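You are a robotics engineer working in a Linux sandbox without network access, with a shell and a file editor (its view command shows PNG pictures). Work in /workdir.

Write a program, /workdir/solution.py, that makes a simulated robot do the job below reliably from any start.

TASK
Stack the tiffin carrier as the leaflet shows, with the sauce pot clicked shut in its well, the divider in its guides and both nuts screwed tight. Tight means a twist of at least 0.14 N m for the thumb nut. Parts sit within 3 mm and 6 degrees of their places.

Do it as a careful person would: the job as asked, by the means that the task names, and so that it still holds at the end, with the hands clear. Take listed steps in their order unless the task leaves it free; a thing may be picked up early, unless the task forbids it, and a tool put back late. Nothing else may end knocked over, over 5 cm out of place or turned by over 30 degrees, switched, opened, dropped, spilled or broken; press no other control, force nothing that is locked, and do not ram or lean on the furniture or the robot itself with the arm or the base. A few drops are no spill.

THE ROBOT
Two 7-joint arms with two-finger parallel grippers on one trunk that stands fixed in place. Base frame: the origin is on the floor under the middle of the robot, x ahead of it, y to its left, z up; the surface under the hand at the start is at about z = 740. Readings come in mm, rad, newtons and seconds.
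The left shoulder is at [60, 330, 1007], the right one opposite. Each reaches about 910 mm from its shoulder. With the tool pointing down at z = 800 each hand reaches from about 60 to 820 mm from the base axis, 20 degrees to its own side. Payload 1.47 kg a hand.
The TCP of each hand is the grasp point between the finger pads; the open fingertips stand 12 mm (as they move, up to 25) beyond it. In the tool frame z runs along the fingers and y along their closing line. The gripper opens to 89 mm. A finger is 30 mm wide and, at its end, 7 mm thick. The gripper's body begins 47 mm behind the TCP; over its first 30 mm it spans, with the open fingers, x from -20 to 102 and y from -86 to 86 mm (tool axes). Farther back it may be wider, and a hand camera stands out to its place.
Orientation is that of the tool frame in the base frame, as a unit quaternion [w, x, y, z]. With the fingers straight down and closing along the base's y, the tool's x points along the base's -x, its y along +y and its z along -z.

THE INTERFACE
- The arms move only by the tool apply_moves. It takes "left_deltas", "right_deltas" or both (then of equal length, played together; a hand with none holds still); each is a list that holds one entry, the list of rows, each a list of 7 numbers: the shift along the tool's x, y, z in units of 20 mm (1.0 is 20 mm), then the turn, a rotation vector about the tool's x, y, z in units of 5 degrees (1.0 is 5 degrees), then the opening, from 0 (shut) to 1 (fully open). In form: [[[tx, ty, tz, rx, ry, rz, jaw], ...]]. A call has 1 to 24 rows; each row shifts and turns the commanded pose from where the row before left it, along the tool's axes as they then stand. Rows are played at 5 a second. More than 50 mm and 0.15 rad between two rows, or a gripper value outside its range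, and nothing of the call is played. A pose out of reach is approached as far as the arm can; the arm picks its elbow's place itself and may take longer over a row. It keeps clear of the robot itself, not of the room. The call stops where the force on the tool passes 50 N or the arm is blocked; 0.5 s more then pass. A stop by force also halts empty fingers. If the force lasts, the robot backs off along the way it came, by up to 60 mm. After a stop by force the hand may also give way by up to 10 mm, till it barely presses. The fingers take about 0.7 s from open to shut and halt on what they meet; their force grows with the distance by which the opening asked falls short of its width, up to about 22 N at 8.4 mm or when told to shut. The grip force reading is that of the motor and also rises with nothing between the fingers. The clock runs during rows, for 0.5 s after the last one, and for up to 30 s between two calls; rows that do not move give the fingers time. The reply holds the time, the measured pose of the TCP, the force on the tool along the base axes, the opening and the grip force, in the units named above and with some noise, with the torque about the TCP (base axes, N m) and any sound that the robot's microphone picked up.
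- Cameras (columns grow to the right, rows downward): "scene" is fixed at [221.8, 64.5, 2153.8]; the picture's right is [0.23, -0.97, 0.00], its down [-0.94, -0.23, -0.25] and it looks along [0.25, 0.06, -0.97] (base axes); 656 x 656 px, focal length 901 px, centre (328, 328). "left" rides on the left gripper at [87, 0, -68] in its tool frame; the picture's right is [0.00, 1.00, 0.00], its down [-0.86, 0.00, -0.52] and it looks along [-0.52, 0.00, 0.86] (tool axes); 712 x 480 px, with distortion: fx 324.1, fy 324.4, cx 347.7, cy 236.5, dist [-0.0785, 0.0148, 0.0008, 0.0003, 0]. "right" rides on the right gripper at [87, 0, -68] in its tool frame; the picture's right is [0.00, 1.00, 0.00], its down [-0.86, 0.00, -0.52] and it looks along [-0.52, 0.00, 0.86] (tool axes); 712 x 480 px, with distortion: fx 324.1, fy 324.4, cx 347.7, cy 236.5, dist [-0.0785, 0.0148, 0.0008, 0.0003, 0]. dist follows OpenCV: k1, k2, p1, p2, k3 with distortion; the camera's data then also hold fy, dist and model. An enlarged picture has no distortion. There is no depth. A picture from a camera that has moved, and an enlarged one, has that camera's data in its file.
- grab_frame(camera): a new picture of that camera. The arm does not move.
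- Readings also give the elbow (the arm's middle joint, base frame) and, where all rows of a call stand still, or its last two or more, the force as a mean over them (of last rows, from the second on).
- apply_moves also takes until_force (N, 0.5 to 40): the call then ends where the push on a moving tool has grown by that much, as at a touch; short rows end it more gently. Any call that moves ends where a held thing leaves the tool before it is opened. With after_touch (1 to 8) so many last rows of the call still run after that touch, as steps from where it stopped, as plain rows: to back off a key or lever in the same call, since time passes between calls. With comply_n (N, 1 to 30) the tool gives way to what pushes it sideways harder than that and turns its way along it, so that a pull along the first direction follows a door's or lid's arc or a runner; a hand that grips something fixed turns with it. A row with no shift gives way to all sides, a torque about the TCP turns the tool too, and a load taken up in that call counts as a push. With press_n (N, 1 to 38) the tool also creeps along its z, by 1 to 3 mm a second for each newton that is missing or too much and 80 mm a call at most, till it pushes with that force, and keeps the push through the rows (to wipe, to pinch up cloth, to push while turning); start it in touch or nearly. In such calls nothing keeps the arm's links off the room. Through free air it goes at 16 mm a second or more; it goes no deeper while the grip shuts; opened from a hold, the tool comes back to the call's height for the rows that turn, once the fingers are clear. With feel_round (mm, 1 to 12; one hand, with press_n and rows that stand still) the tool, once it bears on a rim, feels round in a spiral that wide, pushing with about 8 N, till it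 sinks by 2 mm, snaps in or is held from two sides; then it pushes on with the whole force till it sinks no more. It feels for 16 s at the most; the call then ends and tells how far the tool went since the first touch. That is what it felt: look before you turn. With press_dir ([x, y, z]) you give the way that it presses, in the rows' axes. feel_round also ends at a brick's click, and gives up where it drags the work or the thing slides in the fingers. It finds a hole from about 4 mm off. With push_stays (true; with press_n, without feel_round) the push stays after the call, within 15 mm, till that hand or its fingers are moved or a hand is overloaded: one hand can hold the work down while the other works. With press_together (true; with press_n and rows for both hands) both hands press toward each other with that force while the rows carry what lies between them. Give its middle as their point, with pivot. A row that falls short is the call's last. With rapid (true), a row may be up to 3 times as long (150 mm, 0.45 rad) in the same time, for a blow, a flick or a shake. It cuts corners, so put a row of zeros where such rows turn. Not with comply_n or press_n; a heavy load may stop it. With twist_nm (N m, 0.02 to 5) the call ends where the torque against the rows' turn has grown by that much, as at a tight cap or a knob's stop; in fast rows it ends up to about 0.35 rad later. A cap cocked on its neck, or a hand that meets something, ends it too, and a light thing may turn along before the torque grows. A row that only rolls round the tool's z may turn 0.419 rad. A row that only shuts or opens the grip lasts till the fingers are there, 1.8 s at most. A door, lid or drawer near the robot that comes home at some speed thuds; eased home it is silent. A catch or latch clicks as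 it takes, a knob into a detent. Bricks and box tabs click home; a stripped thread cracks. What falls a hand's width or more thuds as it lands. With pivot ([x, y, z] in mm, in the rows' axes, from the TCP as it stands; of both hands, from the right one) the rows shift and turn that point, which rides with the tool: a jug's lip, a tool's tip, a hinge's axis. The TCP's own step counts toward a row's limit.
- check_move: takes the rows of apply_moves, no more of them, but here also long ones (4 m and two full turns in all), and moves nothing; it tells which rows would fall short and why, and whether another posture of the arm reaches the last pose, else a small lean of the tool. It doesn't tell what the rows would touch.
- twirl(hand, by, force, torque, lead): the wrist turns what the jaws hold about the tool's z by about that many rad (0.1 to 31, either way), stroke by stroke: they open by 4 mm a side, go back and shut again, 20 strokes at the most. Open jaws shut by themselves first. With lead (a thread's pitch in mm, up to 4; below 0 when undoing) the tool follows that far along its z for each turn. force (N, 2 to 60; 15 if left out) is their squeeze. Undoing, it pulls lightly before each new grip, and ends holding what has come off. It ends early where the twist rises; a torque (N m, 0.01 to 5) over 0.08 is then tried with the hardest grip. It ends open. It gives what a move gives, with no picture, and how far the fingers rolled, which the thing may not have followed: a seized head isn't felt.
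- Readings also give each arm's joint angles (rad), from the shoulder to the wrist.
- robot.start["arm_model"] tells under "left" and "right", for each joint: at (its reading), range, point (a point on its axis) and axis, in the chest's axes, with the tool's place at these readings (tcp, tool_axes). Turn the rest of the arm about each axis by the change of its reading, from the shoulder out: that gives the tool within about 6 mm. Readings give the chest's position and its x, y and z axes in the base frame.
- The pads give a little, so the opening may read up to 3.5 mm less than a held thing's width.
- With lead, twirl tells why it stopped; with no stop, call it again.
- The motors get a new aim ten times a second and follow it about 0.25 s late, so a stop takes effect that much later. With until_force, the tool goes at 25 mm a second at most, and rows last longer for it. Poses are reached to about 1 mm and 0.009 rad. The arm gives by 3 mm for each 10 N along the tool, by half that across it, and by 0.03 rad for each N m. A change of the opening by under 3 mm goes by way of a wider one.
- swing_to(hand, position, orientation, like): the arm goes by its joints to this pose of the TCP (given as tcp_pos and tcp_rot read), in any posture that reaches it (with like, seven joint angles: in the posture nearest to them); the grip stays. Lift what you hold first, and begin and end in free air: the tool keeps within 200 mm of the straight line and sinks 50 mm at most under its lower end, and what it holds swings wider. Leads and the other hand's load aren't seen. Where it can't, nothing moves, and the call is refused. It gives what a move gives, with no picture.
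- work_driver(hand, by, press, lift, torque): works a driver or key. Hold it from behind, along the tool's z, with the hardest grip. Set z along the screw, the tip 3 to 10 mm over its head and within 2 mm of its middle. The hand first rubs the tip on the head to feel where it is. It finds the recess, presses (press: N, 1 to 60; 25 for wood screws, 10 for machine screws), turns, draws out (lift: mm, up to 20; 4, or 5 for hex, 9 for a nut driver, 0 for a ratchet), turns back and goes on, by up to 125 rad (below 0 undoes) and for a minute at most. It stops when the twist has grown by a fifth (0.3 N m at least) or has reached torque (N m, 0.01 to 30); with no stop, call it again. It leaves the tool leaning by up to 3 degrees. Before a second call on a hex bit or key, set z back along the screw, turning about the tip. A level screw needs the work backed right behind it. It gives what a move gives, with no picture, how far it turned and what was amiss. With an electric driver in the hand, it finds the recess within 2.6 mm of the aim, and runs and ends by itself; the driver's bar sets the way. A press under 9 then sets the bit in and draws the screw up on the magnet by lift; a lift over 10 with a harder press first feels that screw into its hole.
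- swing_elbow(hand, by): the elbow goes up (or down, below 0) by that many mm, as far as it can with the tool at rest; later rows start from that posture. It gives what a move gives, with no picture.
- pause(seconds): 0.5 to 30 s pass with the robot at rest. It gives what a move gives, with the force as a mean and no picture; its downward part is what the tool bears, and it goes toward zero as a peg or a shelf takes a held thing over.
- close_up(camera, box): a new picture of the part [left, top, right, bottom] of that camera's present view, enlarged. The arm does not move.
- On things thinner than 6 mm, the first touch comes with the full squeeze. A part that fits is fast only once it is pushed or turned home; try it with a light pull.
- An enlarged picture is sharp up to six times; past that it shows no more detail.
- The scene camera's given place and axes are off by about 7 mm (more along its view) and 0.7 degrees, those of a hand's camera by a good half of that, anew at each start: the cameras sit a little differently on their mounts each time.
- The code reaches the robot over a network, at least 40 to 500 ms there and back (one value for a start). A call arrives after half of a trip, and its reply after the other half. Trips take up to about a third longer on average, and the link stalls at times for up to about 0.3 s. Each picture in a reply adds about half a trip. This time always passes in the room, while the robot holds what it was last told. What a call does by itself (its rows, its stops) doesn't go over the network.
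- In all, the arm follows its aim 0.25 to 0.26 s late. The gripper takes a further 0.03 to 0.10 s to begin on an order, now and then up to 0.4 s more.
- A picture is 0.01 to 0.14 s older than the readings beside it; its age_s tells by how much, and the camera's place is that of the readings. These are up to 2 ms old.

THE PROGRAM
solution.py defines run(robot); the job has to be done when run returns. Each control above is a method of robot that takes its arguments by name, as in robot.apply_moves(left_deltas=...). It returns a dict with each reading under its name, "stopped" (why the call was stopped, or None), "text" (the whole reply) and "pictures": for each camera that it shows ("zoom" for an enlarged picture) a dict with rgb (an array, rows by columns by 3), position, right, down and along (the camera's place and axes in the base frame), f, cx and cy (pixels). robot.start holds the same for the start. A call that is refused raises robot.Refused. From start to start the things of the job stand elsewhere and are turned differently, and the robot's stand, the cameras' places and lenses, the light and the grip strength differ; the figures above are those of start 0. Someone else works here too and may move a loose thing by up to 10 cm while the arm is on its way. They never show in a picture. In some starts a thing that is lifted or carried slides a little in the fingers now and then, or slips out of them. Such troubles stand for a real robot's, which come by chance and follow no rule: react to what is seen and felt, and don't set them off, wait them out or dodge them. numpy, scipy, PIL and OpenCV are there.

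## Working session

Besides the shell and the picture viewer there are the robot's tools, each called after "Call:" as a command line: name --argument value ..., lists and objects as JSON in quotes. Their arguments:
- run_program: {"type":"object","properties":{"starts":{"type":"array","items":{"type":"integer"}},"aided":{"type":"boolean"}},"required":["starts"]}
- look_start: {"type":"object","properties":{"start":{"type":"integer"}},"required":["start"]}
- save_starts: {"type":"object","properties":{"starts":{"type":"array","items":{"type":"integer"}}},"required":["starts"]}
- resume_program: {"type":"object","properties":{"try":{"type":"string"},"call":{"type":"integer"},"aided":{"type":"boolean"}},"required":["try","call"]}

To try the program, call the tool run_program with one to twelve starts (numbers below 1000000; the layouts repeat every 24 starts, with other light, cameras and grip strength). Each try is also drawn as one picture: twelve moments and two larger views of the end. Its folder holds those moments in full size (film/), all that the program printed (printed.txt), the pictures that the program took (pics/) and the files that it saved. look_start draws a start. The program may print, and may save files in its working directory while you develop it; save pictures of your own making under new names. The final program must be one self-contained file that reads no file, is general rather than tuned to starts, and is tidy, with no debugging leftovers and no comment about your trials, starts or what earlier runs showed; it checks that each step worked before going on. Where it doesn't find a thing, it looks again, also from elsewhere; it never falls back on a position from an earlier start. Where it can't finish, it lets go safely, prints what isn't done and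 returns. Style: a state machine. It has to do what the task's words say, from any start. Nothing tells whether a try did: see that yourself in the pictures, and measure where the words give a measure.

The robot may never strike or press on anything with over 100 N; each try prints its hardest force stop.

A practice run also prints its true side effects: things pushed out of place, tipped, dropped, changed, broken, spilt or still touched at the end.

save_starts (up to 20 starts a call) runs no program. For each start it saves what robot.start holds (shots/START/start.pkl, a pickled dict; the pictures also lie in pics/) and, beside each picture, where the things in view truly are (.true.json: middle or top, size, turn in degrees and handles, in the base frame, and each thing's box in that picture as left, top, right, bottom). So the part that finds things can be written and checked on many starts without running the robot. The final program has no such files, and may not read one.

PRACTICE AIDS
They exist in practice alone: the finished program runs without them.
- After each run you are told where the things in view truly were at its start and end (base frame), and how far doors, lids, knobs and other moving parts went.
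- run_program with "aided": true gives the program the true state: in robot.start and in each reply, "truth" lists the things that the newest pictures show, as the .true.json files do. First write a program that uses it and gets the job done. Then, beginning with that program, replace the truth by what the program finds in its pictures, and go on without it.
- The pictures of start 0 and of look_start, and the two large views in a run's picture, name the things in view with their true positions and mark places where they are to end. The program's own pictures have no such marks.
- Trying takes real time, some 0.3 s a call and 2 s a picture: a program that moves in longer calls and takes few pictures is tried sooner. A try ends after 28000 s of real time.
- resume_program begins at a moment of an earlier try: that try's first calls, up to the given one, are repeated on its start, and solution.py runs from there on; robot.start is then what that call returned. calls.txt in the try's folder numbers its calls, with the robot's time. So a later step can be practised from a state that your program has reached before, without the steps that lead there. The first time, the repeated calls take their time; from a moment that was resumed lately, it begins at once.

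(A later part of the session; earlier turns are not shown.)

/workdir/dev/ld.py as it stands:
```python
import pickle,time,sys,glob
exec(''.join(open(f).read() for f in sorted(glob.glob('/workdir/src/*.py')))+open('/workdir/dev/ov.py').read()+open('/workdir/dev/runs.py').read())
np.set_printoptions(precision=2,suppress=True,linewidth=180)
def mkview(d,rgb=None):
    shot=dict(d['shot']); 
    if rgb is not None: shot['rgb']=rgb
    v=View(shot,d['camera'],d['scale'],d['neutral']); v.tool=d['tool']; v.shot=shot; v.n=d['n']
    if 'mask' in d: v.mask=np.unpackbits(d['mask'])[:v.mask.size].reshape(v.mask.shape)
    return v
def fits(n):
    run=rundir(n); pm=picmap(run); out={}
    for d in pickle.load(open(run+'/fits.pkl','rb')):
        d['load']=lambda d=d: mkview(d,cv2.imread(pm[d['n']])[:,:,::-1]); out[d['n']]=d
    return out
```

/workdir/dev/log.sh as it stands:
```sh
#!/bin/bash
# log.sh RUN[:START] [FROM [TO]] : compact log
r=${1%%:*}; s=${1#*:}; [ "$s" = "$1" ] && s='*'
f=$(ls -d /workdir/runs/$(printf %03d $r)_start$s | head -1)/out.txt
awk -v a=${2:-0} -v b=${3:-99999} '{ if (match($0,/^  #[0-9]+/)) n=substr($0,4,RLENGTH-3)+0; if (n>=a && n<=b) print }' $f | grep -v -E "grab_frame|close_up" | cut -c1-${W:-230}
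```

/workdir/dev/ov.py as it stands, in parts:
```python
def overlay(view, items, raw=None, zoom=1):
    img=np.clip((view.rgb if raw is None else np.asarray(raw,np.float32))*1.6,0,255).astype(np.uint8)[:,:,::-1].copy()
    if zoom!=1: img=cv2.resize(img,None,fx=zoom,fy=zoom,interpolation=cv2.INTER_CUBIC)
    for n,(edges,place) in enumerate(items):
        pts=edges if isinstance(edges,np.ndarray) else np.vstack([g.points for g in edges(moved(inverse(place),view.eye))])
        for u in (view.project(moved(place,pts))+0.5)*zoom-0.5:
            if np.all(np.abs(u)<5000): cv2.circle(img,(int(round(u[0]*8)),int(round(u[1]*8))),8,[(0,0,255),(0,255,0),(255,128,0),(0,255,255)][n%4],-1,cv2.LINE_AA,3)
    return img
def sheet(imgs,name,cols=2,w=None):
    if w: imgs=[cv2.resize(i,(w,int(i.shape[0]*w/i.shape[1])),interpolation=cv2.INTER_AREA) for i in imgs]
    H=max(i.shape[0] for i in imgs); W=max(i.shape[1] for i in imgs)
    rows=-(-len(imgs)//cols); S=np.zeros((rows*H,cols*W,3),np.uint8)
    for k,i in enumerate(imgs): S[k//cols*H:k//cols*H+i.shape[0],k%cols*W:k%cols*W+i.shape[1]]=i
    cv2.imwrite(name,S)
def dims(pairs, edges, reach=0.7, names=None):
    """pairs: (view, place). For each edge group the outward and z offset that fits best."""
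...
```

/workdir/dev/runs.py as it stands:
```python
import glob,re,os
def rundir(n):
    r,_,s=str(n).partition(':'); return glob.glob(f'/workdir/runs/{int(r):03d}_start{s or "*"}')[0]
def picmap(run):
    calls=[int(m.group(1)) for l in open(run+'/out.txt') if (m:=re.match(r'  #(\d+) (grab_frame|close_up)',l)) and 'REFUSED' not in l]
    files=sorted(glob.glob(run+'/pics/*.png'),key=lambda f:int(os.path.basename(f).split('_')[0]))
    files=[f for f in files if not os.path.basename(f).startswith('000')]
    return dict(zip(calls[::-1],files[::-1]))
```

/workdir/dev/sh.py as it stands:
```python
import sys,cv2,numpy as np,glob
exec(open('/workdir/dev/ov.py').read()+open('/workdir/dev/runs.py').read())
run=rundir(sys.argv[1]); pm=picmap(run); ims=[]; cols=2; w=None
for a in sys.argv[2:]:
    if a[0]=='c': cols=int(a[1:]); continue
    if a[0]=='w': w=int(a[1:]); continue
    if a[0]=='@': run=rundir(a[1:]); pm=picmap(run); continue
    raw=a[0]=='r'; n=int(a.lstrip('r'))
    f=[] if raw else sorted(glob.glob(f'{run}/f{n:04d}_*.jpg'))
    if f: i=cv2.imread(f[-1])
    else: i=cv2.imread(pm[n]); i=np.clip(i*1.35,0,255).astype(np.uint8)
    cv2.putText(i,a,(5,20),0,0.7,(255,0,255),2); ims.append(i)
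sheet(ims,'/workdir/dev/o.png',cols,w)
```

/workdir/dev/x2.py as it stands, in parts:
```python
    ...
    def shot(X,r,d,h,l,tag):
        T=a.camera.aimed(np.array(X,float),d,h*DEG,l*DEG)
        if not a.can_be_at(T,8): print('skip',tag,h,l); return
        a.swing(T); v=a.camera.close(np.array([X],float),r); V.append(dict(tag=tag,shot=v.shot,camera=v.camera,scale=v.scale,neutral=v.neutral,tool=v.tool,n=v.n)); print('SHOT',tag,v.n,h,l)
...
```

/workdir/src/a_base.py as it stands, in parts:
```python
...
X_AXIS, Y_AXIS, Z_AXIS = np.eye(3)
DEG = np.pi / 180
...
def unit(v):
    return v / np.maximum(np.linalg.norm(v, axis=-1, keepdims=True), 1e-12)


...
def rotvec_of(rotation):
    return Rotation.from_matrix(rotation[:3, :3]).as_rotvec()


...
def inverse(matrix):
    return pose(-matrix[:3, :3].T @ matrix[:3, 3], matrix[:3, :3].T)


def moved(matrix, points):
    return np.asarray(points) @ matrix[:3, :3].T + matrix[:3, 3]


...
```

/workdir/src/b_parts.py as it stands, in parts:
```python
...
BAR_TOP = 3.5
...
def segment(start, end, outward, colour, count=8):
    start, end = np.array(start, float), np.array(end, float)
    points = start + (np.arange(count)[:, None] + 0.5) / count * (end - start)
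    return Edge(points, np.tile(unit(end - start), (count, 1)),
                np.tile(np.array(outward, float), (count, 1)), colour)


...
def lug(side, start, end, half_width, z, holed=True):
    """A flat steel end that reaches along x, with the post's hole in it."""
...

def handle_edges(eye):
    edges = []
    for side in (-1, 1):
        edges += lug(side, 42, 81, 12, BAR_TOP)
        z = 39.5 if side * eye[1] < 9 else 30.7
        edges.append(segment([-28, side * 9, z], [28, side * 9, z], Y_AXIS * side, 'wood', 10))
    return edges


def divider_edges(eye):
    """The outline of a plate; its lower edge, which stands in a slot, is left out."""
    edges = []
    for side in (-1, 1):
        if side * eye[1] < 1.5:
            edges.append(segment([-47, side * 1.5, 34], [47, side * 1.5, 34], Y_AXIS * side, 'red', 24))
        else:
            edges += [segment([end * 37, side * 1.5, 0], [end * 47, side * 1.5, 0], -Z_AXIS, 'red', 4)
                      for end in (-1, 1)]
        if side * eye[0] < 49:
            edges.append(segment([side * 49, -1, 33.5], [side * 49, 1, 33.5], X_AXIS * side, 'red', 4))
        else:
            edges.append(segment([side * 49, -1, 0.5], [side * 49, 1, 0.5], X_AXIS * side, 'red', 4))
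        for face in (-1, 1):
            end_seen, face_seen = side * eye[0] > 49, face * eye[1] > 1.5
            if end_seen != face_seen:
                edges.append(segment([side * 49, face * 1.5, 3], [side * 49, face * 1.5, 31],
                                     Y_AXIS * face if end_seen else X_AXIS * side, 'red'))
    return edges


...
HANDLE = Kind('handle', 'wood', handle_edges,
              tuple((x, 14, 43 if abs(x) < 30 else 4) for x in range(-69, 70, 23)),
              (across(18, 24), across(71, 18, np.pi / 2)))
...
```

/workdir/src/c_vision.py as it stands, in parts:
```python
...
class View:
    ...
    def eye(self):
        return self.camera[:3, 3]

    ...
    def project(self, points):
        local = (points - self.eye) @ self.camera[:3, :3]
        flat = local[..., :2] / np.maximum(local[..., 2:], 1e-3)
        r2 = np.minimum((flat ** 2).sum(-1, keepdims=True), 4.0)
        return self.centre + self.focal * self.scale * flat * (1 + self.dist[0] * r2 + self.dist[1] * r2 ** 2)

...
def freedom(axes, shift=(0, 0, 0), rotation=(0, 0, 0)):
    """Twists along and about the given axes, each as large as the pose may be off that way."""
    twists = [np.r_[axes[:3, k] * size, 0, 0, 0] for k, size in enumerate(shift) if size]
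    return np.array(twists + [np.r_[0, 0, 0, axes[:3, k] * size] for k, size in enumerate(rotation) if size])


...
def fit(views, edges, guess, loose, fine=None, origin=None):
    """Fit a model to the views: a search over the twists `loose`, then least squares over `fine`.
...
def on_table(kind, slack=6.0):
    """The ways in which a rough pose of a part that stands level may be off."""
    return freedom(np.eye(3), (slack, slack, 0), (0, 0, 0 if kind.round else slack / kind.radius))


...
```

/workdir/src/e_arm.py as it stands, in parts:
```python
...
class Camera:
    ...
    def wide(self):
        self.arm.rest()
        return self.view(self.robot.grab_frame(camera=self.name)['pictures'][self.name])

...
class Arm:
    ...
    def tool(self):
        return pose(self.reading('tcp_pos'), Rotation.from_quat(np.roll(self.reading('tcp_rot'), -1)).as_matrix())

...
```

```bash
cd /workdir; W=190 dev/log.sh 13 440 800 | grep -E "==|FIT|height|!!|until|press|OFFSET|PICK" | cut -c1-190 | sed -e 's/ moved .* agree/ ag/' -e 's/ M\[[^]]*\]//' -e 's/stopped in row//' | head -150
```

```text
!! TROUBLE state_find_carrier the frame is nowhere to be seen
== state_recover step 5 call 446 real 817
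== state_set_down step 5 call 447 real 819
 FIT read_hold tin_edges #453 at [560.6  -99.81 800.78] yaw 94.5 tilt 0.5 ag 0.97
  #454 673s apply11 l [505.1, -105.7, 794.3] w4.8 F[-0.3, 0.5, -1.0] {'until_force': 5} 
  #455 675s apply10 l [505.8, -105.0, 789.6] w4.8 F[0.6, -0.9, -1.1] {'until_force': 2}  8: TOUCH 
== state_find_part step 5 call 457 real 848
 FIT measure tin_edges #464 at [ 559.88 -100.51  740.  ] yaw 95.0 tilt 0.0 ag 0.92
== state_pick step 5 call 464 real 862
 PICK left lean 0 skew 0 at [ 505.79 -105.26  788.95] heading -85 gap 57.9 relay None
 FIT measure tin_edges #470 at [ 559.9  -100.23  740.  ] yaw 95.1 tilt 0.0 ag 0.99
  #472 703s apply7 l [506.2, -104.2, 790.3] w22.2 F[-0.1, -0.2, -0.1] {'until_force': 6} 
 FIT take_hold tin_edges #475 at [559.89 -99.19 740.  ] yaw 95.6 tilt 0.0 ag 0.96
 FIT read_hold tin_edges #475 at [560.   -99.19 739.91] yaw 95.6 tilt 0.2 ag 0.93
== state_align step 5 call 476 real 883
 FIT read_hold tin_edges #481 at [735.7  142.08 938.64] yaw 101.8 tilt 0.2 ag 0.95
 FIT state_align posts #482 at [620.43 121.09 740.  ] yaw 102.2 tilt 0.0 ag 0.82
 FIT state_align tin_edges #482 at [621.03 121.73 789.  ] yaw -77.8 tilt 0.0 ag 0.81
== state_enter step 5 call 483 real 902
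 FIT read_hold tin_edges #486 at [620.51 120.56 894.01] yaw 102.3 tilt 0.5 ag 0.94
  #488 726s apply10 l [567.0, 109.5, 931.3] w4.6 F[-0.4, 0.3, -2.2] {'until_force': 3} 
  #489 729s apply11 l [568.0, 110.5, 888.1] w4.6 F[-0.6, -0.3, -1.3] {'until_force': 8, 'comply_n': 2} 
== state_seat step 5 call 489 real 922
  #490 732s apply16 l [568.1, 110.8, 880.3] w4.6 F[0.1, -0.2, -0.5] {'until_force': 3.0}  11: TOUCH 
 FIT read_hold tin_edges #492 at [621.19 121.82 830.04] yaw 102.1 tilt 0.2 ag 0.87
height 0.04776484525666547 tilt 0.1576981516870032
== state_check step 5 call 494 real 943
 FIT measure tin_edges #497 at [621.31 121.48 830.  ] yaw 102.3 tilt 0.0 ag 0.90
== state_find_part step 6 call 497 real 947
 FIT measure lid_edges #504 at [713.44 -52.14 740.  ] yaw 90.0 tilt 0.0 ag 1.00
== state_pick step 6 call 509 real 964
 PICK right lean 0 skew 0 at [713.44 -52.14 773.69] heading 30 gap 41.3 relay [580. -60.]
 FIT measure lid_edges #517 at [713.12 -52.06 740.  ] yaw 90.0 tilt 0.0 ag 0.88
  #519 773s apply8 r [713.7, -52.4, 772.1] w52.1 F[-1.0, 0.3, 0.1] {'until_force': 6} 
 FIT take_hold lid_edges #522 at [714.42 -52.11 740.  ] yaw 90.0 tilt 0.0 ag 0.82
 FIT read_hold lid_edges #522 at [714.25 -52.2  739.82] yaw 90.0 tilt 0.5 ag 0.93
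== state_set_down step 6 call 523 real 993
 FIT read_hold lid_edges #528 at [579.84 -60.61 800.13] yaw 90.0 tilt 0.5 ag 0.93
  #529 789s apply11 r [580.7, -61.8, 779.6] w33.9 F[0.4, 0.5, 0.3] {'until_force': 5} 
  #530 792s apply10 r [580.2, -60.5, 774.5] w33.9 F[0.2, 0.7, -0.3] {'until_force': 2}  9: TOUCH 
== state_find_part step 6 call 532 real 1015
 FIT measure lid_edges #539 at [579.87 -61.27 740.  ] yaw 90.0 tilt 0.0 ag 1.00
== state_pick step 6 call 539 real 1029
 PICK left lean 0 skew 0 at [579.87 -61.27 773.69] heading -15 gap 38.5 relay None
 FIT measure lid_edges #545 at [579.88 -60.92 740.  ] yaw 90.0 tilt 0.0 ag 0.86
  #547 819s apply8 l [579.5, -61.0, 773.6] w51.8 F[-0.2, 0.3, 0.8] {'until_force': 6} 
 FIT take_hold lid_edges #550 at [579.89 -61.3  740.  ] yaw 90.0 tilt 0.0 ag 0.84
 FIT read_hold lid_edges #550 at [579.85 -61.3  739.9 ] yaw 90.0 tilt 0.1 ag 0.80
== state_align step 6 call 551 real 1047
 FIT read_hold lid_edges #556 at [572.52   3.8  937.4 ] yaw 102.1 tilt 0.2 ag 0.85
 FIT state_align tin_edges #557 at [620.63 121.66 830.  ] yaw 102.3 tilt 0.0 ag 0.87
OFFSET (-1.6, 1.4, 0)
== state_enter step 6 call 558 real 1063
 FIT read_hold lid_edges #561 at [621.43 122.32 883.23] yaw 102.4 tilt 0.7 ag 0.97
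== state_seat step 6 call 561 real 1068
  #562 841s apply20 l [618.9, 123.1, 905.6] w34.0 F[0.2, 0.0, -0.1] {'until_force': 3.0}  16: TOUCH 
 FIT read_hold lid_edges #564 at [619.06 122.9  870.74] yaw 102.4 tilt 0.4 ag 0.85
height -0.20017243274287466 tilt 0.3560818540525259
== state_check step 6 call 566 real 1095
 FIT measure lid_edges #569 at [619.28 123.27 871.  ] yaw 102.3 tilt 0.0 ag 0.90
== state_find_part step 7 call 569 real 1100
 FIT measure handle_edges #576 at [ 877.25 -172.87  740.  ] yaw 142.6 tilt 0.0 ag 0.94
== state_pick step 7 call 581 real 1119
 PICK right lean 50 skew 0 at [ 872.26 -179.39  781.24] heading 53 gap 19.2 relay [580. -60.]
 FIT measure handle_edges #588 at [ 877.17 -171.88  740.  ] yaw 142.3 tilt 0.0 ag 0.99
  #590 879s apply8 r [872.4, -178.9, 781.8] w88.9 F[0.7, 0.1, -0.1] {'until_force': 6} 
 FIT take_hold handle_edges #593 at [ 876.87 -172.18  740.  ] yaw 142.3 tilt 0.0 ag 0.84
 FIT read_hold handle_edges #593 at [ 876.86 -172.42  739.48] yaw 142.3 tilt 0.4 ag 1.00
== state_set_down step 7 call 594 real 1147
 FIT read_hold handle_edges #599 at [580.87 -58.29 800.23] yaw 167.5 tilt 0.3 ag 1.00
  #600 896s apply11 r [579.3, -68.1, 788.3] w70.8 F[0.0, 0.7, -1.9] {'until_force': 5} 
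  #601 898s apply11 r [579.2, -68.2, 782.0] w70.8 F[0.1, 0.2, 0.6] {'until_force': 2}  9: TOUCH 
== state_find_part step 7 call 603 real 1171
 FIT measure handle_edges #610 at [580.93 -60.31 740.  ] yaw 167.7 tilt 0.0 ag 0.99
== state_pick step 7 call 610 real 1183
 PICK left lean 0 skew 0 at [580.93 -60.31 789.3 ] heading -12 gap 44.0 relay None
 FIT measure handle_edges #616 at [580.81 -59.14 740.  ] yaw 167.3 tilt 0.0 ag 0.88
  #618 925s apply8 l [580.0, -59.5, 788.9] w35.6 F[-0.5, -0.2, 0.1] {'until_force': 6} 
 FIT take_hold handle_edges #621 at [580.71 -59.73 740.  ] yaw 167.6 tilt 0.0 ag 0.70
 FIT read_hold handle_edges #621 at [580.68 -59.66 739.8 ] yaw 167.5 tilt 0.5 ag 0.70
== state_align step 7 call 622 real 1201
 FIT read_hold handle_edges #627 at [677.86 134.23 939.39] yaw 102.6 tilt 2.4 ag 0.65
 FIT read_hold handle_edges #627 at [677.88 134.18 941.97] yaw 102.6 tilt 5.2 ag 0.68
 FIT state_align posts #628 at [620.21 121.08 740.  ] yaw 102.2 tilt 0.0 ag 0.93
== state_enter step 7 call 629 real 1217
 FIT read_hold handle_edges #632 at [620.26 120.07 932.19] yaw 102.2 tilt 1.0 ag 0.65
 FIT read_hold handle_edges #632 at [620.1  120.42 934.8 ] yaw 102.2 tilt 4.5 ag 0.69
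  #634 947s apply10 l [618.8, 128.3, 959.3] w18.0 F[-0.8, 2.3, -1.0] {'until_force': 3} 
  #635 949s apply4 l [619.3, 125.3, 947.5] w18.0 F[-1.2, -0.3, 4.1] {'until_force': 8, 'comply_n': 2} 
== state_seat step 7 call 635 real 1243
  #636 950s apply19 l [618.3, 126.5, 943.6] w18.0 F[0.7, 0.2, -0.1] {'until_force': 3.0}  4: TOUCH 
 FIT read_hold handle_edges #638 at [619.14 122.34 902.26] yaw 101.9 tilt 3.1 ag 0.75
 FIT read_hold handle_edges #638 at [619.37 121.64 896.31] yaw 101.9 tilt 2.8 ag 0.69
height 7.464538298749289 tilt 2.6462330743120956
  #639 957s apply24 l [619.2, 126.7, 943.5] w18.0 F[0.3, -0.9, -0.3] {'press_n': 2} 
  #640 959s apply16 l [619.1, 126.8, 943.4] w18.0 F[0.0, 1.1, -0.6] {'until_force': 3.0}  3: TOUCH 
 FIT read_hold handle_edges #642 at [619.93 122.53 901.86] yaw 101.9 tilt 3.2 ag 0.75
 FIT read_hold handle_edges #642 at [620.16 122.19 898.89] yaw 101.7 tilt 1.1 ag 0.62
height 7.389406911519018 tilt 2.328307710041114
  #643 966s apply24 l [619.3, 126.5, 943.6] w18.0 F[1.1, 0.0, 1.0] {'press_n': 2} 
  #644 968s apply16 l [619.3, 127.4, 943.5] w18.0 F[0.3, -0.1, -0.1] {'until_force': 3.0}  4: TOUCH 
 FIT read_hold handle_edges #646 at [619.28 122.86 902.49] yaw 101.9 tilt 2.1 ag 0.70
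 FIT read_hold handle_edges #646 at [619.51 122.29 899.16] yaw 101.7 tilt 1.6 ag 0.62
height 7.624801131681238 tilt 1.8855483111437226
!! TROUBLE state_seat the handle does not go down to its seat
== state_recover step 7 call 646 real 1307
  #647 972s apply9 l [617.5, 128.7, 985.3] w18.0 F[-0.1, 0.6, -1.0] {'until_force': 10, 'comply_n': 2} 
== state_find_carrier step 7 call 648 real 1312
 FIT measure carrier_edges #669 at [620.36 121.59 740.  ] yaw 102.0 tilt 0.0 ag 0.73
== state_align step 7 call 669 real 1345
 FIT read_hold handle_edges #674 at [740.43 144.87 937.34] yaw 101.8 tilt 0.8 ag 0.66
 FIT read_hold handle_edges #674 at [740.62 144.24 930.85] yaw 101.8 tilt 6.5 ag 0.67
 FIT state_align posts #675 at [620.56 120.97 740.  ] yaw 102.2 tilt 0.0 ag 0.82
== state_enter step 7 call 676 real 1357
 FIT read_hold handle_edges #679 at [620.6  120.07 932.81] yaw 102.2 tilt 1.8 ag 0.72
 FIT read_hold handle_edges #679 at [620.87 119.77 939.51] yaw 102.0 tilt 7.6 ag 0.79
  #681 1015s apply10 l [619.6, 128.2, 959.4] w18.0 F[-0.6, 1.7, -1.6] {'until_force': 3}  10: TOUCH 
  #682 1021s apply24 l [620.2, 125.9, 949.9] w18.0 F[0.3, 1.5, -0.3] {'press_n': 2} 
  #683 1022s apply2 l [619.3, 124.9, 947.2] w18.0 F[1.0, -0.4, 3.5] {'until_force': 8, 'comply_n': 2} 
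== state_seat step 7 call 683 real 1383
  #684 1024s apply20 l [618.7, 126.8, 943.2] w18.0 F[0.6, -0.7, 0.8] {'until_force': 3.0}  4: TOUCH 
 FIT read_hold handle_edges #686 at [620.21 121.75 901.48] yaw 102.1 tilt 1.1 ag 0.73
 FIT read_hold handle_edges #686 at [620.66 121.17 897.29] yaw 101.8 tilt 3.4 ag 0.64
height 6.682305413626182 tilt 0.650703875211112
  #687 1031s apply24 l [618.8, 127.1, 943.2] w18.0 F[1.3, -0.5, -0.9] {'press_n': 2} 
  #688 1032s apply15 l [618.8, 127.2, 943.2] w18.0 F[1.4, -1.6, 0.0] {'until_force': 3.0}  4: TOUCH 
 FIT read_hold handle_edges #690 at [620.13 122.08 901.47] yaw 102.3 tilt 1.1 ag 0.76
 FIT read_hold handle_edges #690 at [620.18 121.87 896.66] yaw 102.3 tilt 3.0 ag 0.66
height 6.679588769659631 tilt 0.5918086364573387
  #691 1040s apply24 l [617.9, 127.9, 943.4] w18.0 F[-0.5, -0.2, -2.0] {'press_n': 2} 
  #692 1041s apply15 l [618.6, 128.3, 943.3] w18.0 F[0.2, -0.3, 1.2] {'until_force': 3.0}  4: TOUCH 
 FIT read_hold handle_edges #694 at [619.43 123.48 901.42] yaw 102.4 tilt 1.2 ag 0.79
 FIT read_hold handle_edges #694 at [619.47 123.05 896.  ] yaw 102.5 tilt 3.8 ag 0.69
height 6.7842049523979995 tilt 0.5292146922367915
!! TROUBLE state_seat the handle does not go down to its seat
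== state_recover step 7 call 694 real 1446
  #695 1046s apply9 l [618.6, 130.3, 985.2] w18.0 F[0.7, -0.3, -2.2] {'until_force': 10, 'comply_n': 2} 
== state_find_carrier step 7 call 696 real 1454
 FIT measure carrier_edges #718 at [619.98 121.65 740.  ] yaw 102.1 tilt 0.0 ag 0.79
== state_align step 7 call 718 real 1487
 FIT read_hold handle_edges #723 at [739.34 147.97 939.52] yaw 102.1 tilt 1.7 ag 0.63
 FIT read_hold handle_edges #723 at [739.28 147.53 932.29] yaw 102.2 tilt 4.2 ag 0.63
 FIT state_align posts #724 at [620.75 120.79 740.  ] yaw 102.6 tilt 0.0 ag 0.78
== state_enter step 7 call 725 real 1501
 FIT read_hold handle_edges #728 at [621.04 121.57 931.62] yaw 102.6 tilt 1.1 ag 0.73
 FIT read_hold handle_edges #728 at [621.01 121.54 931.51] yaw 102.7 tilt 1.2 ag 0.75
  #730 1089s apply11 l [619.7, 123.7, 966.3] w18.0 F[-0.2, 1.7, -0.5] {'until_force': 3} 
  #731 1090s apply4 l [620.0, 123.7, 951.9] w18.0 F[0.0, 0.1, -1.3] {'until_force': 8, 'comply_n': 2} 
== state_seat step 7 call 731 real 1517
  #732 1094s apply17 l [619.2, 124.3, 942.9] w18.0 F[1.1, 0.3, 0.7] {'until_force': 3.0}  13: TOUCH 
```

```bash
cd /workdir; W=190 dev/log.sh 13 733 900 | grep -E "==|FIT|height|!!|until|press|OFFSET|PICK" | cut -c1-190 | sed -e 's/ moved .* agree/ ag/' -e 's/ M\[[^]]*\]//' -e 's/stopped in row//' | head -50; python3 dev/sh.py 13 621 627 638 r336 r653 569 c3 w530
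```

```text
 FIT read_hold handle_edges #734 at [619.42 121.37 897.34] yaw 102.7 tilt 2.1 ag 0.75
 FIT read_hold handle_edges #734 at [619.34 121.25 900.43] yaw 102.8 tilt 4.8 ag 0.68
height 2.536514478216759 tilt 1.6358003590442556
  #735 1101s apply24 l [619.5, 124.3, 942.4] w18.0 F[0.2, -0.4, 0.4] {'press_n': 2} 
  #736 1103s apply10 l [620.1, 124.3, 942.6] w18.0 F[-0.5, -0.2, 1.1] {'until_force': 3.0}  4: TOUCH 
 FIT read_hold handle_edges #738 at [620.81 121.01 895.2 ] yaw 102.3 tilt 0.5 ag 0.70
 FIT read_hold handle_edges #738 at [620.81 121.   895.18] yaw 102.3 tilt 0.5 ag 0.70
height 0.4042542060709593 tilt 0.9371371267181038
== state_check step 7 call 740 real 1567
 FIT measure handle_edges #743 at [620.75 120.93 895.  ] yaw 102.5 tilt 0.0 ag 0.85
== state_find_part step 8 call 743 real 1571
 FIT measure nut_edges #751 at [500.95 212.59 740.  ] yaw 90.0 tilt 0.0 ag 1.00
== state_pick step 8 call 751 real 1584
 PICK left lean 0 skew 0 at [500.95 212.59 772.16] heading 15 gap 16.7 relay None
 FIT measure nut_edges #757 at [500.75 212.85 740.  ] yaw 90.0 tilt 0.0 ag 1.00
  #759 1132s apply8 l [501.1, 213.6, 772.1] w42.9 F[-0.4, 0.8, -1.3] {'until_force': 6} 
 FIT take_hold nut_edges #762 at [500.67 213.09 740.  ] yaw 90.0 tilt 0.0 ag 1.00
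 FIT read_hold nut_edges #762 at [500.34 213.07 739.63] yaw 90.0 tilt 0.2 ag 1.00
== state_align step 8 call 763 real 1604
 FIT read_hold nut_edges #768 at [594.47  67.7  937.32] yaw 57.7 tilt 0.2 ag 1.00
 FIT state_align posts #769 at [619.15 121.73 740.  ] yaw 102.6 tilt 0.0 ag 1.00
== state_enter step 8 call 770 real 1619
 FIT read_hold nut_edges #773 at [634.68  55.1  931.12] yaw 57.7 tilt 0.2 ag 0.93
  #775 1154s apply10 l [634.4, 54.4, 951.6] w24.8 F[0.3, -0.2, 0.3] {'until_force': 3}  10: TOUCH 
  #776 1160s apply24 l [635.2, 54.0, 939.5] w24.8 F[1.4, -2.4, -0.5] {'press_n': 2} 
== state_screw step 8 call 776 real 1646
  #777 1161s apply9 l [634.8, 53.8, 938.2] w24.8 F[0.1, -0.7, 0.6] {'until_force': 3}  3: TOUCH 
height 7.500425182308277 25.5Traceback (most recent call last):
  File "/workdir/dev/sh.py", line 11, in <module>
    else: i=cv2.imread(pm[n]); i=np.clip(i*1.35,0,255).astype(np.uint8)
                       ~~^^^
KeyError: 336
```

View /workdir/dev/o.png

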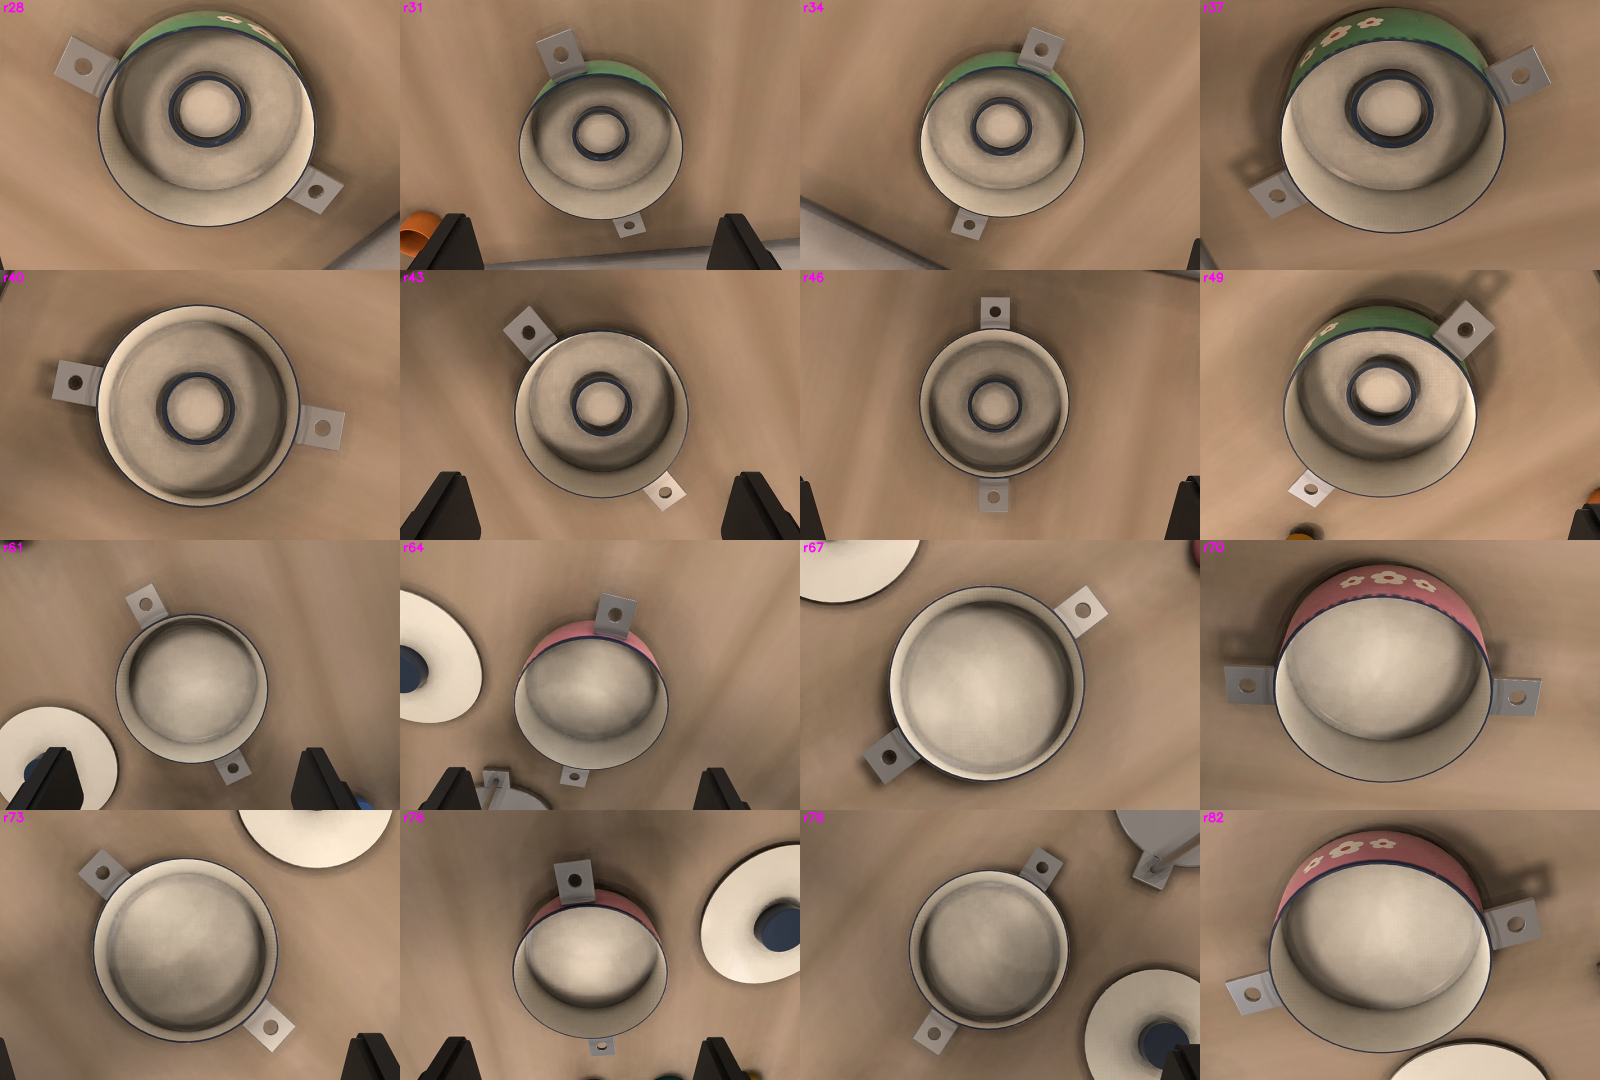

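```bash
cd /workdir; grep -E "grab_frame" runs/013_start12/out.txt | tr '\n' ' ' | sed 's/grab_frame//g'; python3 dev/sh.py 13 621 627 638 r337 r653 743 769 773 r778 c3 w530
```

```text
  #337     #342     #348     #353     #358     #363     #368     #373     #378     #384     #389     #394     #399     #405     #410     #415     #420     #425     #430     #435     #441     #446     #463     #503     #509     #538     #575     #581     #609     #653     #658     #663     #668     #702     #707     #712     #717     #750     #779   Traceback (most recent call last):
  File "/workdir/dev/sh.py", line 11, in <module>
    else: i=cv2.imread(pm[n]); i=np.clip(i*1.35,0,255).astype(np.uint8)
                       ~~^^^
KeyError: 778
```

```bash
cd /workdir; python3 dev/sh.py 13 621 627 638 r337 r653 743 769 773 r779 c3 w530
```

```text
(no output)
```

View /workdir/dev/o.png

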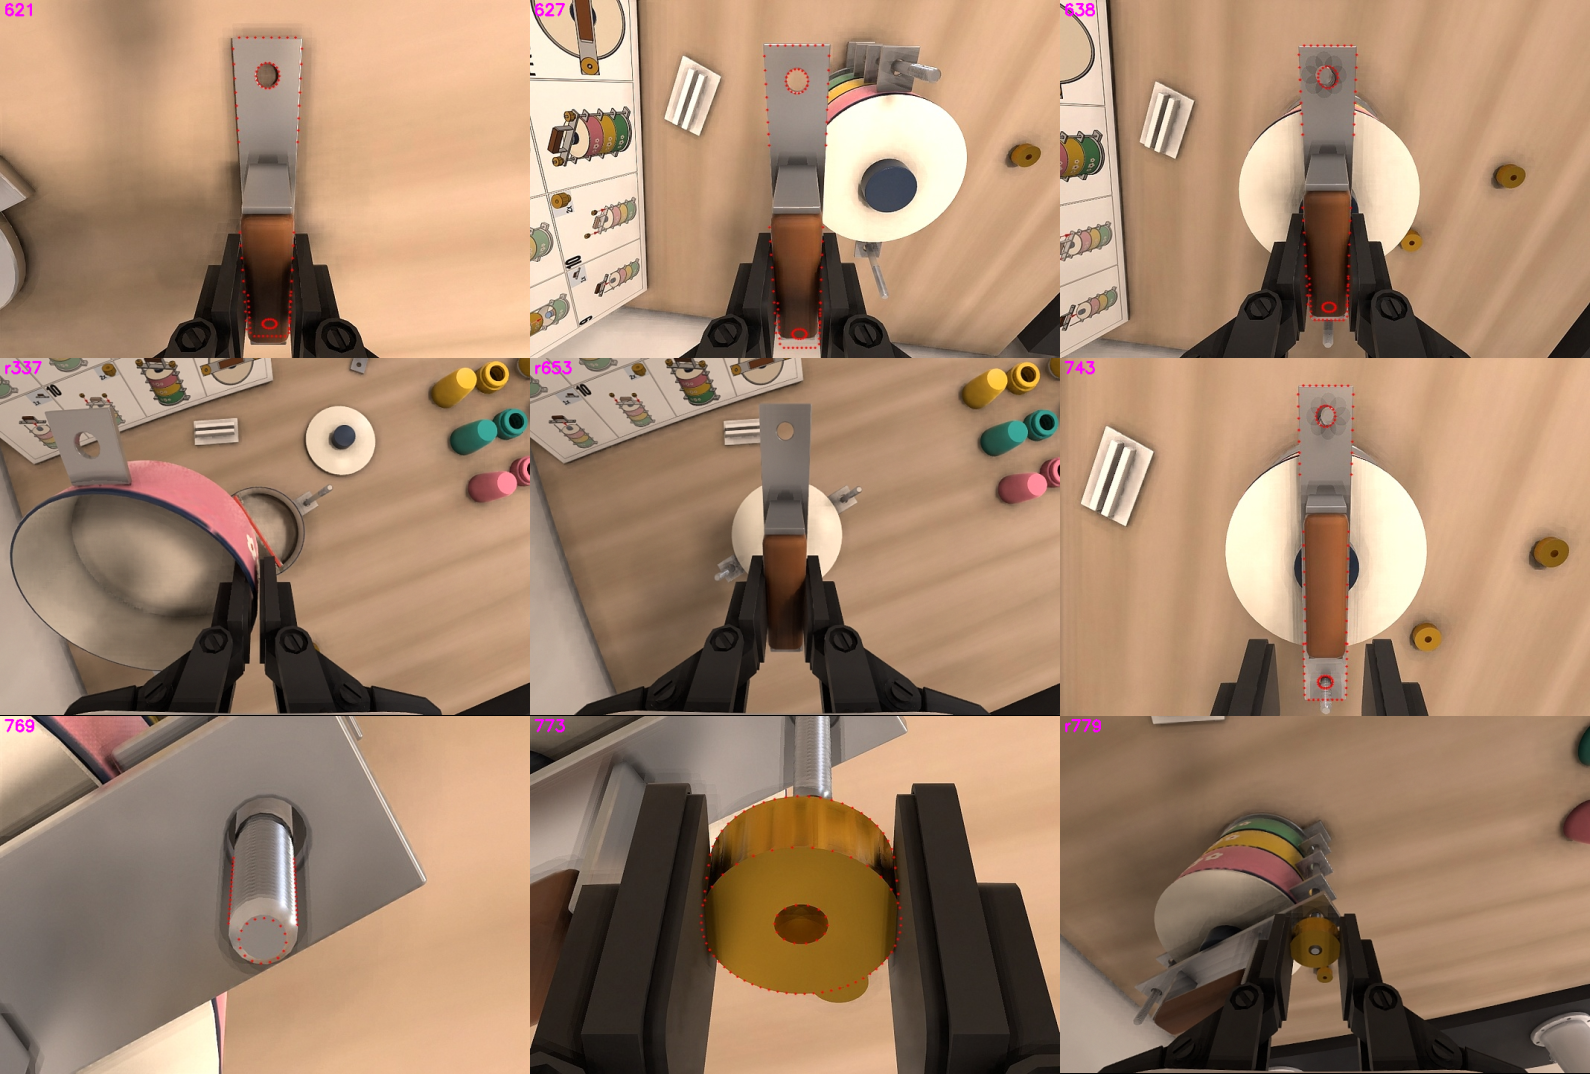

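```bash
cd /workdir; cat > dev/h1.py <<'E'
exec(open('/workdir/dev/ld.py').read())
F=fits(13)
def wire():
    P=[]
    def seg(a,b,n=12): P.append(np.linspace(a,b,n))
    for s in(-1,1):
        for y in(-9,9):
            seg([s*35.5,y,3.5],[s*35.5,y,40])
        seg([s*35.5,-9,3.5],[s*35.5,9,3.5]); seg([s*35.5,-9,40],[s*35.5,9,40]); seg([s*32,-6,43],[s*32,6,43])
    return np.vstack(P)
ims=[]
for n,box in((576,None),(588,None),(616,None),(621,None),(593,None),(743,None)):
    d=F[n]; v=d['load'](); place=d['place']
    im=overlay(v,[(wire(),place)],v.shot['rgb']*0.8,2)
    c=(v.project(moved(place,wire()))*2); lo=np.maximum(c.min(0)-60,0).astype(int); hi=(c.max(0)+60).astype(int)
    im=im[lo[1]:hi[1],lo[0]:hi[0]]; k=min(530/im.shape[1],520/im.shape[0]); ims.append(cv2.resize(im,None,fx=k,fy=k,interpolation=cv2.INTER_AREA))
sheet(ims,'dev/o.png',3)
E
python3 dev/h1.py
```

```text
(no output)
```

View /workdir/dev/o.png

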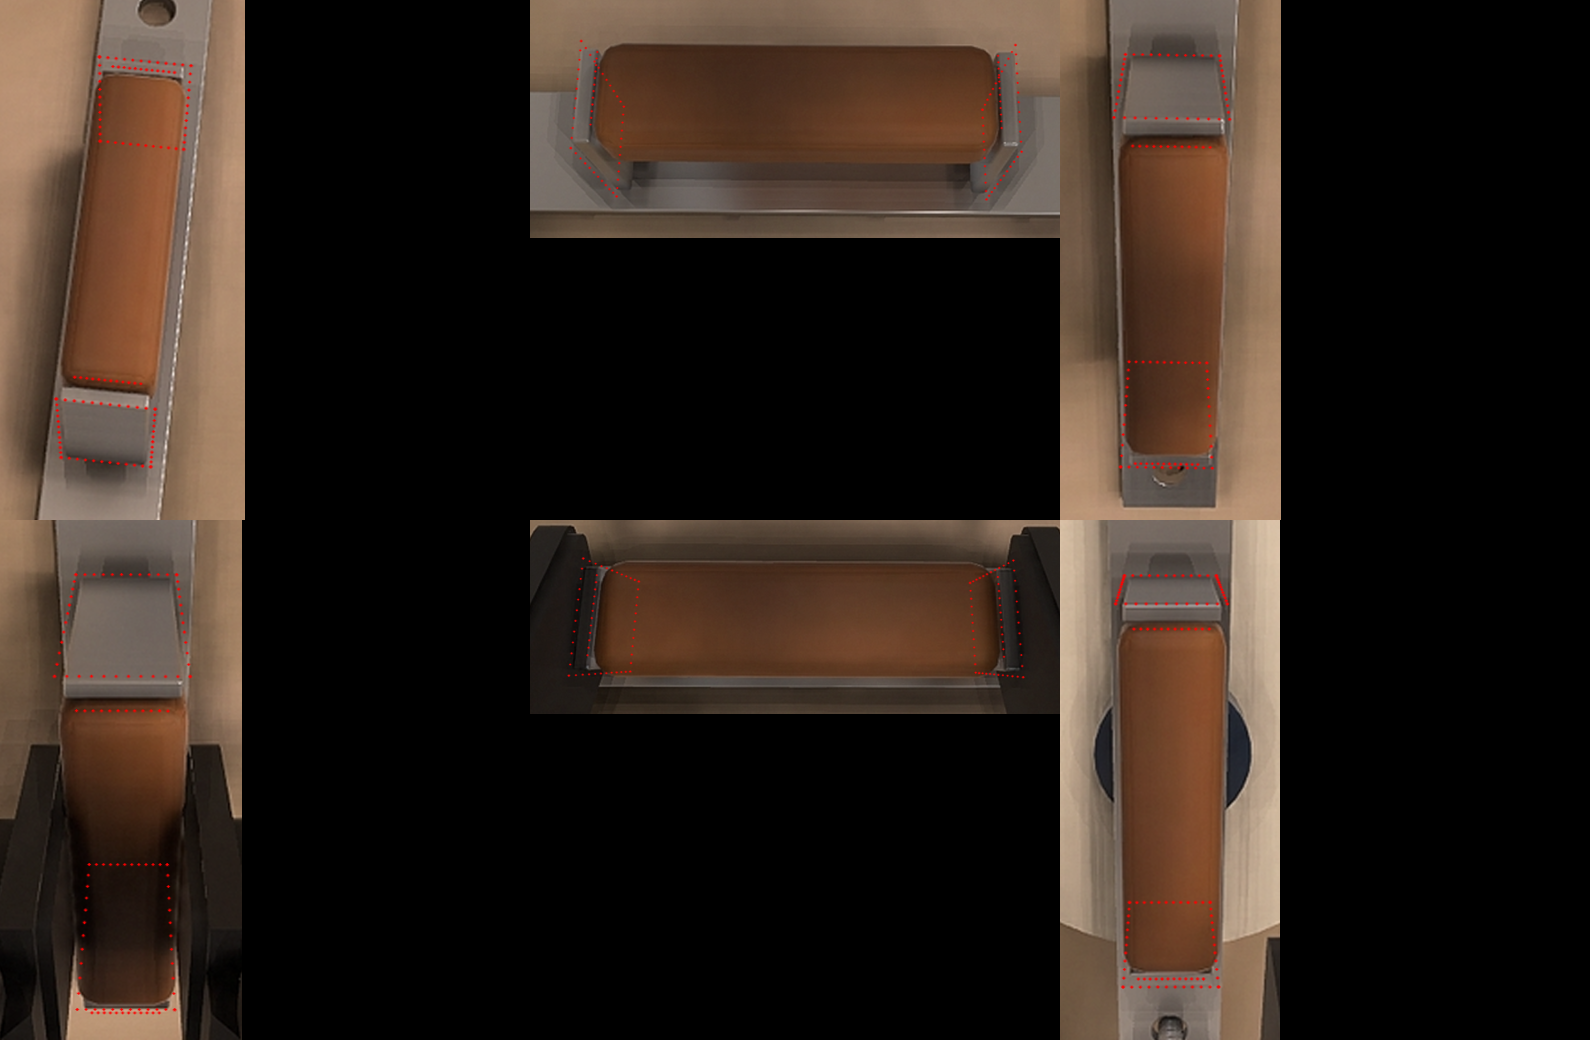

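```bash
cd /workdir; python3 - <<'E'
s=open('src/b_parts.py').read()
a=s.index('def handle_edges'); b=s.index('def divider_edges')
s=s[:a]+'''def brow(eye, centre, radius, along, half, outward, colour):
    """The outline of a rounded edge that runs `half` mm either way from `centre`."""
    normal = unit(np.cross(along, eye - centre))
    normal *= np.sign(normal @ outward)
    middle = centre + radius * normal
    return segment(middle - half * along, middle + half * along, normal, colour, 12)


def handle_edges(eye):
    edges = []
    for side in (-1, 1):
        hidden_to = side * (eye[0] + (side * 35.5 - eye[0]) * (eye[2] - BAR_TOP) / (eye[2] - 41))
        if hidden_to < 78:
            edges += lug(side, max(42, hidden_to), 81, 12, BAR_TOP, holed=hidden_to < 63)
        z = 39 if side * eye[1] < 9 else 31
        edges.append(brow(eye, np.array([0, side * 5, z]), 4, X_AXIS, 26, Y_AXIS * side, 'wood'))
        if side * eye[0] > 40:
            edges += [segment([side * x, -7, 39], [side * x, 7, 39], -X_AXIS * side, colour, 12)
                      for x, colour in ((32.5, 'steel'), (35.5, 'any'))]
        elif side * eye[0] < -20:
            edges.append(brow(eye, np.array([side * 28.5, 0, 39]), 4, Y_AXIS, 4.5, X_AXIS * side, 'wood'))
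    return edges


'''+s[b:]
open('src/b_parts.py','w').write(s)
E
cat > dev/h2.py <<'E'
exec(open('/workdir/dev/ld.py').read())
run=rundir(13); pm=picmap(run); ims=[]
FF=[d for d in pickle.load(open(run+'/fits.pkl','rb')) if d['edges']=='handle_edges']
pairs=[]; hold=None; seen=set()
for d in FF:
    if (d['n'],d['who']) in seen: continue
    seen.add((d['n'],d['who']))
    v=mkview(d,cv2.imread(pm[d['n']])[:,:,::-1])
    if d['who']!='read_hold':
        p,a=fit([v],handle_edges,d['place'],on_table(HANDLE,3)); pairs.append((v,p)); print(d['n'],d['who'],p[:3,3],round(a,2))
        if d['who']=='take_hold': hold=inverse(v.tool)@p
        if d['n'] in(616,621,743): dims([(v,p)],handle_edges)
    else:
        for slack in(3,12):
            loose=freedom(v.tool,(slack,0,slack),(0,0.02*slack,0)); fine=freedom(v.tool,(2,.3,2),(.01,.04,.01))
            p,a=fit([v],handle_edges,v.tool@hold,loose,fine,v.tool[:3,3]); dd=inverse(hold)@inverse(v.tool)@p
            print('  ',d['n'],slack,dd[:3,3],rotvec_of(dd)/DEG,round(a,2),end='')
        print()
    if d['n'] in(627,638,738,743): ims.append(overlay(v,[(handle_edges,p)],v.shot['rgb']*0.8))
sheet(ims,'dev/o.png',2)
E
python3 dev/h2.py
```

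```text
576 measure [ 877.28 -172.89  740.  ] 0.97
588 measure [ 877.16 -171.88  740.  ] 1.0
593 take_hold [ 876.9  -172.15  740.  ] 0.86
   593 3 [-0.14  0.23 -0.52] [ 0.42  0.11 -0.05] 1.0   593 12 [-0.14  0.23 -0.52] [ 0.42  0.11 -0.05] 1.0
   599 3 [-0.16  0.08 -0.36] [-0.28  0.14  0.02] 1.0   599 12 [-0.16  0.08 -0.36] [-0.29  0.14  0.02] 1.0
610 measure [580.92 -60.3  740.  ] 0.99
616 measure [580.71 -59.51 740.  ] 0.87
0 [-81.    0.    3.5] out -0.06 dz 0.00 rms 0.47 8
1 [-61.  -12.    3.5] out -0.07 dz -0.01 rms 0.09 8
2 [-61.   12.    3.5] out -0.04 dz -0.00 rms 0.14 8
3 [-69.    0.    3.5] out 0.12 dz -1.20 rms 0.26 18
4 [-0.  -9.  39.1] out -0.36 dz -0.02 rms 0.11 12
5 [-32.5   0.   39. ] out -0.03 dz -0.01 rms 0.27 12
6 [-35.5   0.   39. ] out 0.12 dz 0.04 rms 0.23 12
7 [81.   0.   3.5] out -0.14 dz -0.13 rms 0.12 8
8 [ 74.2 -12.    3.5] out -0.16 dz -0.01 rms 0.53 8
9 [74.2 12.   3.5] out -0.11 dz -0.01 rms 0.08 8
10 [-0.   9.  39.2] out -0.16 dz -0.01 rms 0.25 12
11 [31.6  0.  41.5] out -0.37 dz -0.24 rms 0.05 12
621 take_hold [580.38 -59.64 740.  ] 0.85
0 [-81.    0.    3.5] out 0.06 dz -0.00 rms 0.80 8
1 [-61.  -12.    3.5] out -0.03 dz -0.00 rms 0.05 8
2 [-61.   12.    3.5] out -0.02 dz -0.00 rms 0.20 8
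3 [-69.    0.    3.5] out 0.03 dz -2.37 rms 0.49 18
5 [-32.5   0.   39. ] out -0.05 dz -0.03 rms 0.09 12
6 [-35.5   0.   39. ] out 0.08 dz 0.05 rms 0.16 12
8 [30.8  0.  42.3] out 0.18 dz 0.15 rms 0.02 12
   621 3 [-0.34  0.12  0.58] [ 0.15 -0.01  0.12] 0.94   621 12 [-0.34  0.12  0.58] [ 0.15 -0.01  0.12] 0.94
   627 3 [ 0.24  0.06 -0.69] [-0.04  0.16  0.03] 0.95   627 12 [ 0.24  0.06 -0.69] [-0.04  0.16  0.03] 0.95
   632 3 [-0.16 -0.14 -0.33] [-0.18  0.16 -0.13] 0.9   632 12 [ 0.41 -0.11 -0.73] [-0.14 -0.15 -0.05] 0.92
   638 3 [2.62 0.03 0.25] [-0.07 -4.83 -0.02] 0.97   638 12 [ 3.13  0.05 -0.07] [-0.06 -5.15  0.01] 0.91
   642 3 [ 2.7  -0.12  0.24] [-0.18 -4.85 -0.16] 0.95   642 12 [ 2.7  -0.12  0.23] [-0.19 -4.85 -0.16] 0.95
   646 3 [ 2.7  -0.07  0.23] [-0.14 -4.86 -0.1 ] 0.91   646 12 [ 2.7  -0.07  0.23] [-0.15 -4.86 -0.1 ] 0.91
   674 3 [ 3.36  0.02 -0.25] [-0.09 -4.32  0.04] 0.96   674 12 [ 3.36 -0.01 -0.23] [-0.09 -5.27  0.02] 0.95
   679 3 [ 2.71 -0.04  0.19] [-0.16 -4.88 -0.03] 0.91   679 12 [ 2.71 -0.04  0.19] [-0.16 -4.88 -0.03] 0.91
   686 3 [ 1.01 -0.19  2.54] [-0.23 -5.45  0.12] 0.68   686 12 [ 4.2  -0.11  0.61] [-0.2  -7.56 -0.14] 0.9
   690 3 [0.96 0.   2.57] [-0.06 -4.49 -0.13] 0.62   690 12 [ 4.82 -0.05  0.26] [-0.12 -8.01 -0.04] 0.92
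   694 3 [ 0.47 -0.62  2.93] [-0.62 -5.23 -0.32] 0.69   694 12 [4.69 0.09 0.38] [ 0.   -8.03  0.09] 0.97
   723 3 [ 4.32 -0.34  0.41] [-0.33 -3.43  0.05] 0.76   723 12 [4.92 0.   0.21] [-0.1  -8.08  0.08] 0.91
   728 3 [ 4.54 -0.2   0.28] [-0.23 -4.75 -0.05] 0.69   728 12 [ 4.36 -0.13  0.54] [-0.18 -7.74 -0.06] 0.96
   734 3 [ 4.51 -0.02  0.35] [-0.08 -4.76 -0.01] 0.71   734 12 [ 4.39 -0.09  0.58] [-0.17 -7.78 -0.07] 0.96
   738 3 [ 4.47 -0.1   0.33] [-0.16 -4.67 -0.07] 0.68   738 12 [ 4.35 -0.22  0.56] [-0.28 -7.68 -0.2 ] 0.94
743 measure [620.74 120.84 895.  ] 0.9
0 [-81.    0.    3.5] out -0.04 dz -0.00 rms 0.33 8
1 [-61.  -12.    3.5] out 0.06 dz 0.00 rms 0.51 8
2 [-61.   12.    3.5] out -0.01 dz -0.00 rms 0.70 8
3 [-69.    0.    3.5] out -0.06 dz 0.40 rms 0.68 18
4 [-0.  -9.  39.1] out -0.25 dz -0.01 rms 0.17 12
5 [-32.5   0.   39. ] out -0.11 dz -0.02 rms 0.17 12
6 [-35.5   0.   39. ] out 0.21 dz 0.03 rms 0.11 12
7 [81.   0.   3.5] out 0.04 dz 0.03 rms 0.62 8
8 [ 69.  -12.    3.5] out 0.04 dz 0.00 rms 0.26 8
9 [69.  12.   3.5] out -0.02 dz -0.00 rms 0.31 8
10 [69.   0.   3.5] out 0.00 dz 0.31 rms 0.56 18
11 [-0.   9.  39.2] out -0.00 dz -0.00 rms 0.88 12
12 [32.   0.  40.9] out -0.16 dz -0.08 rms 0.08 12
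```

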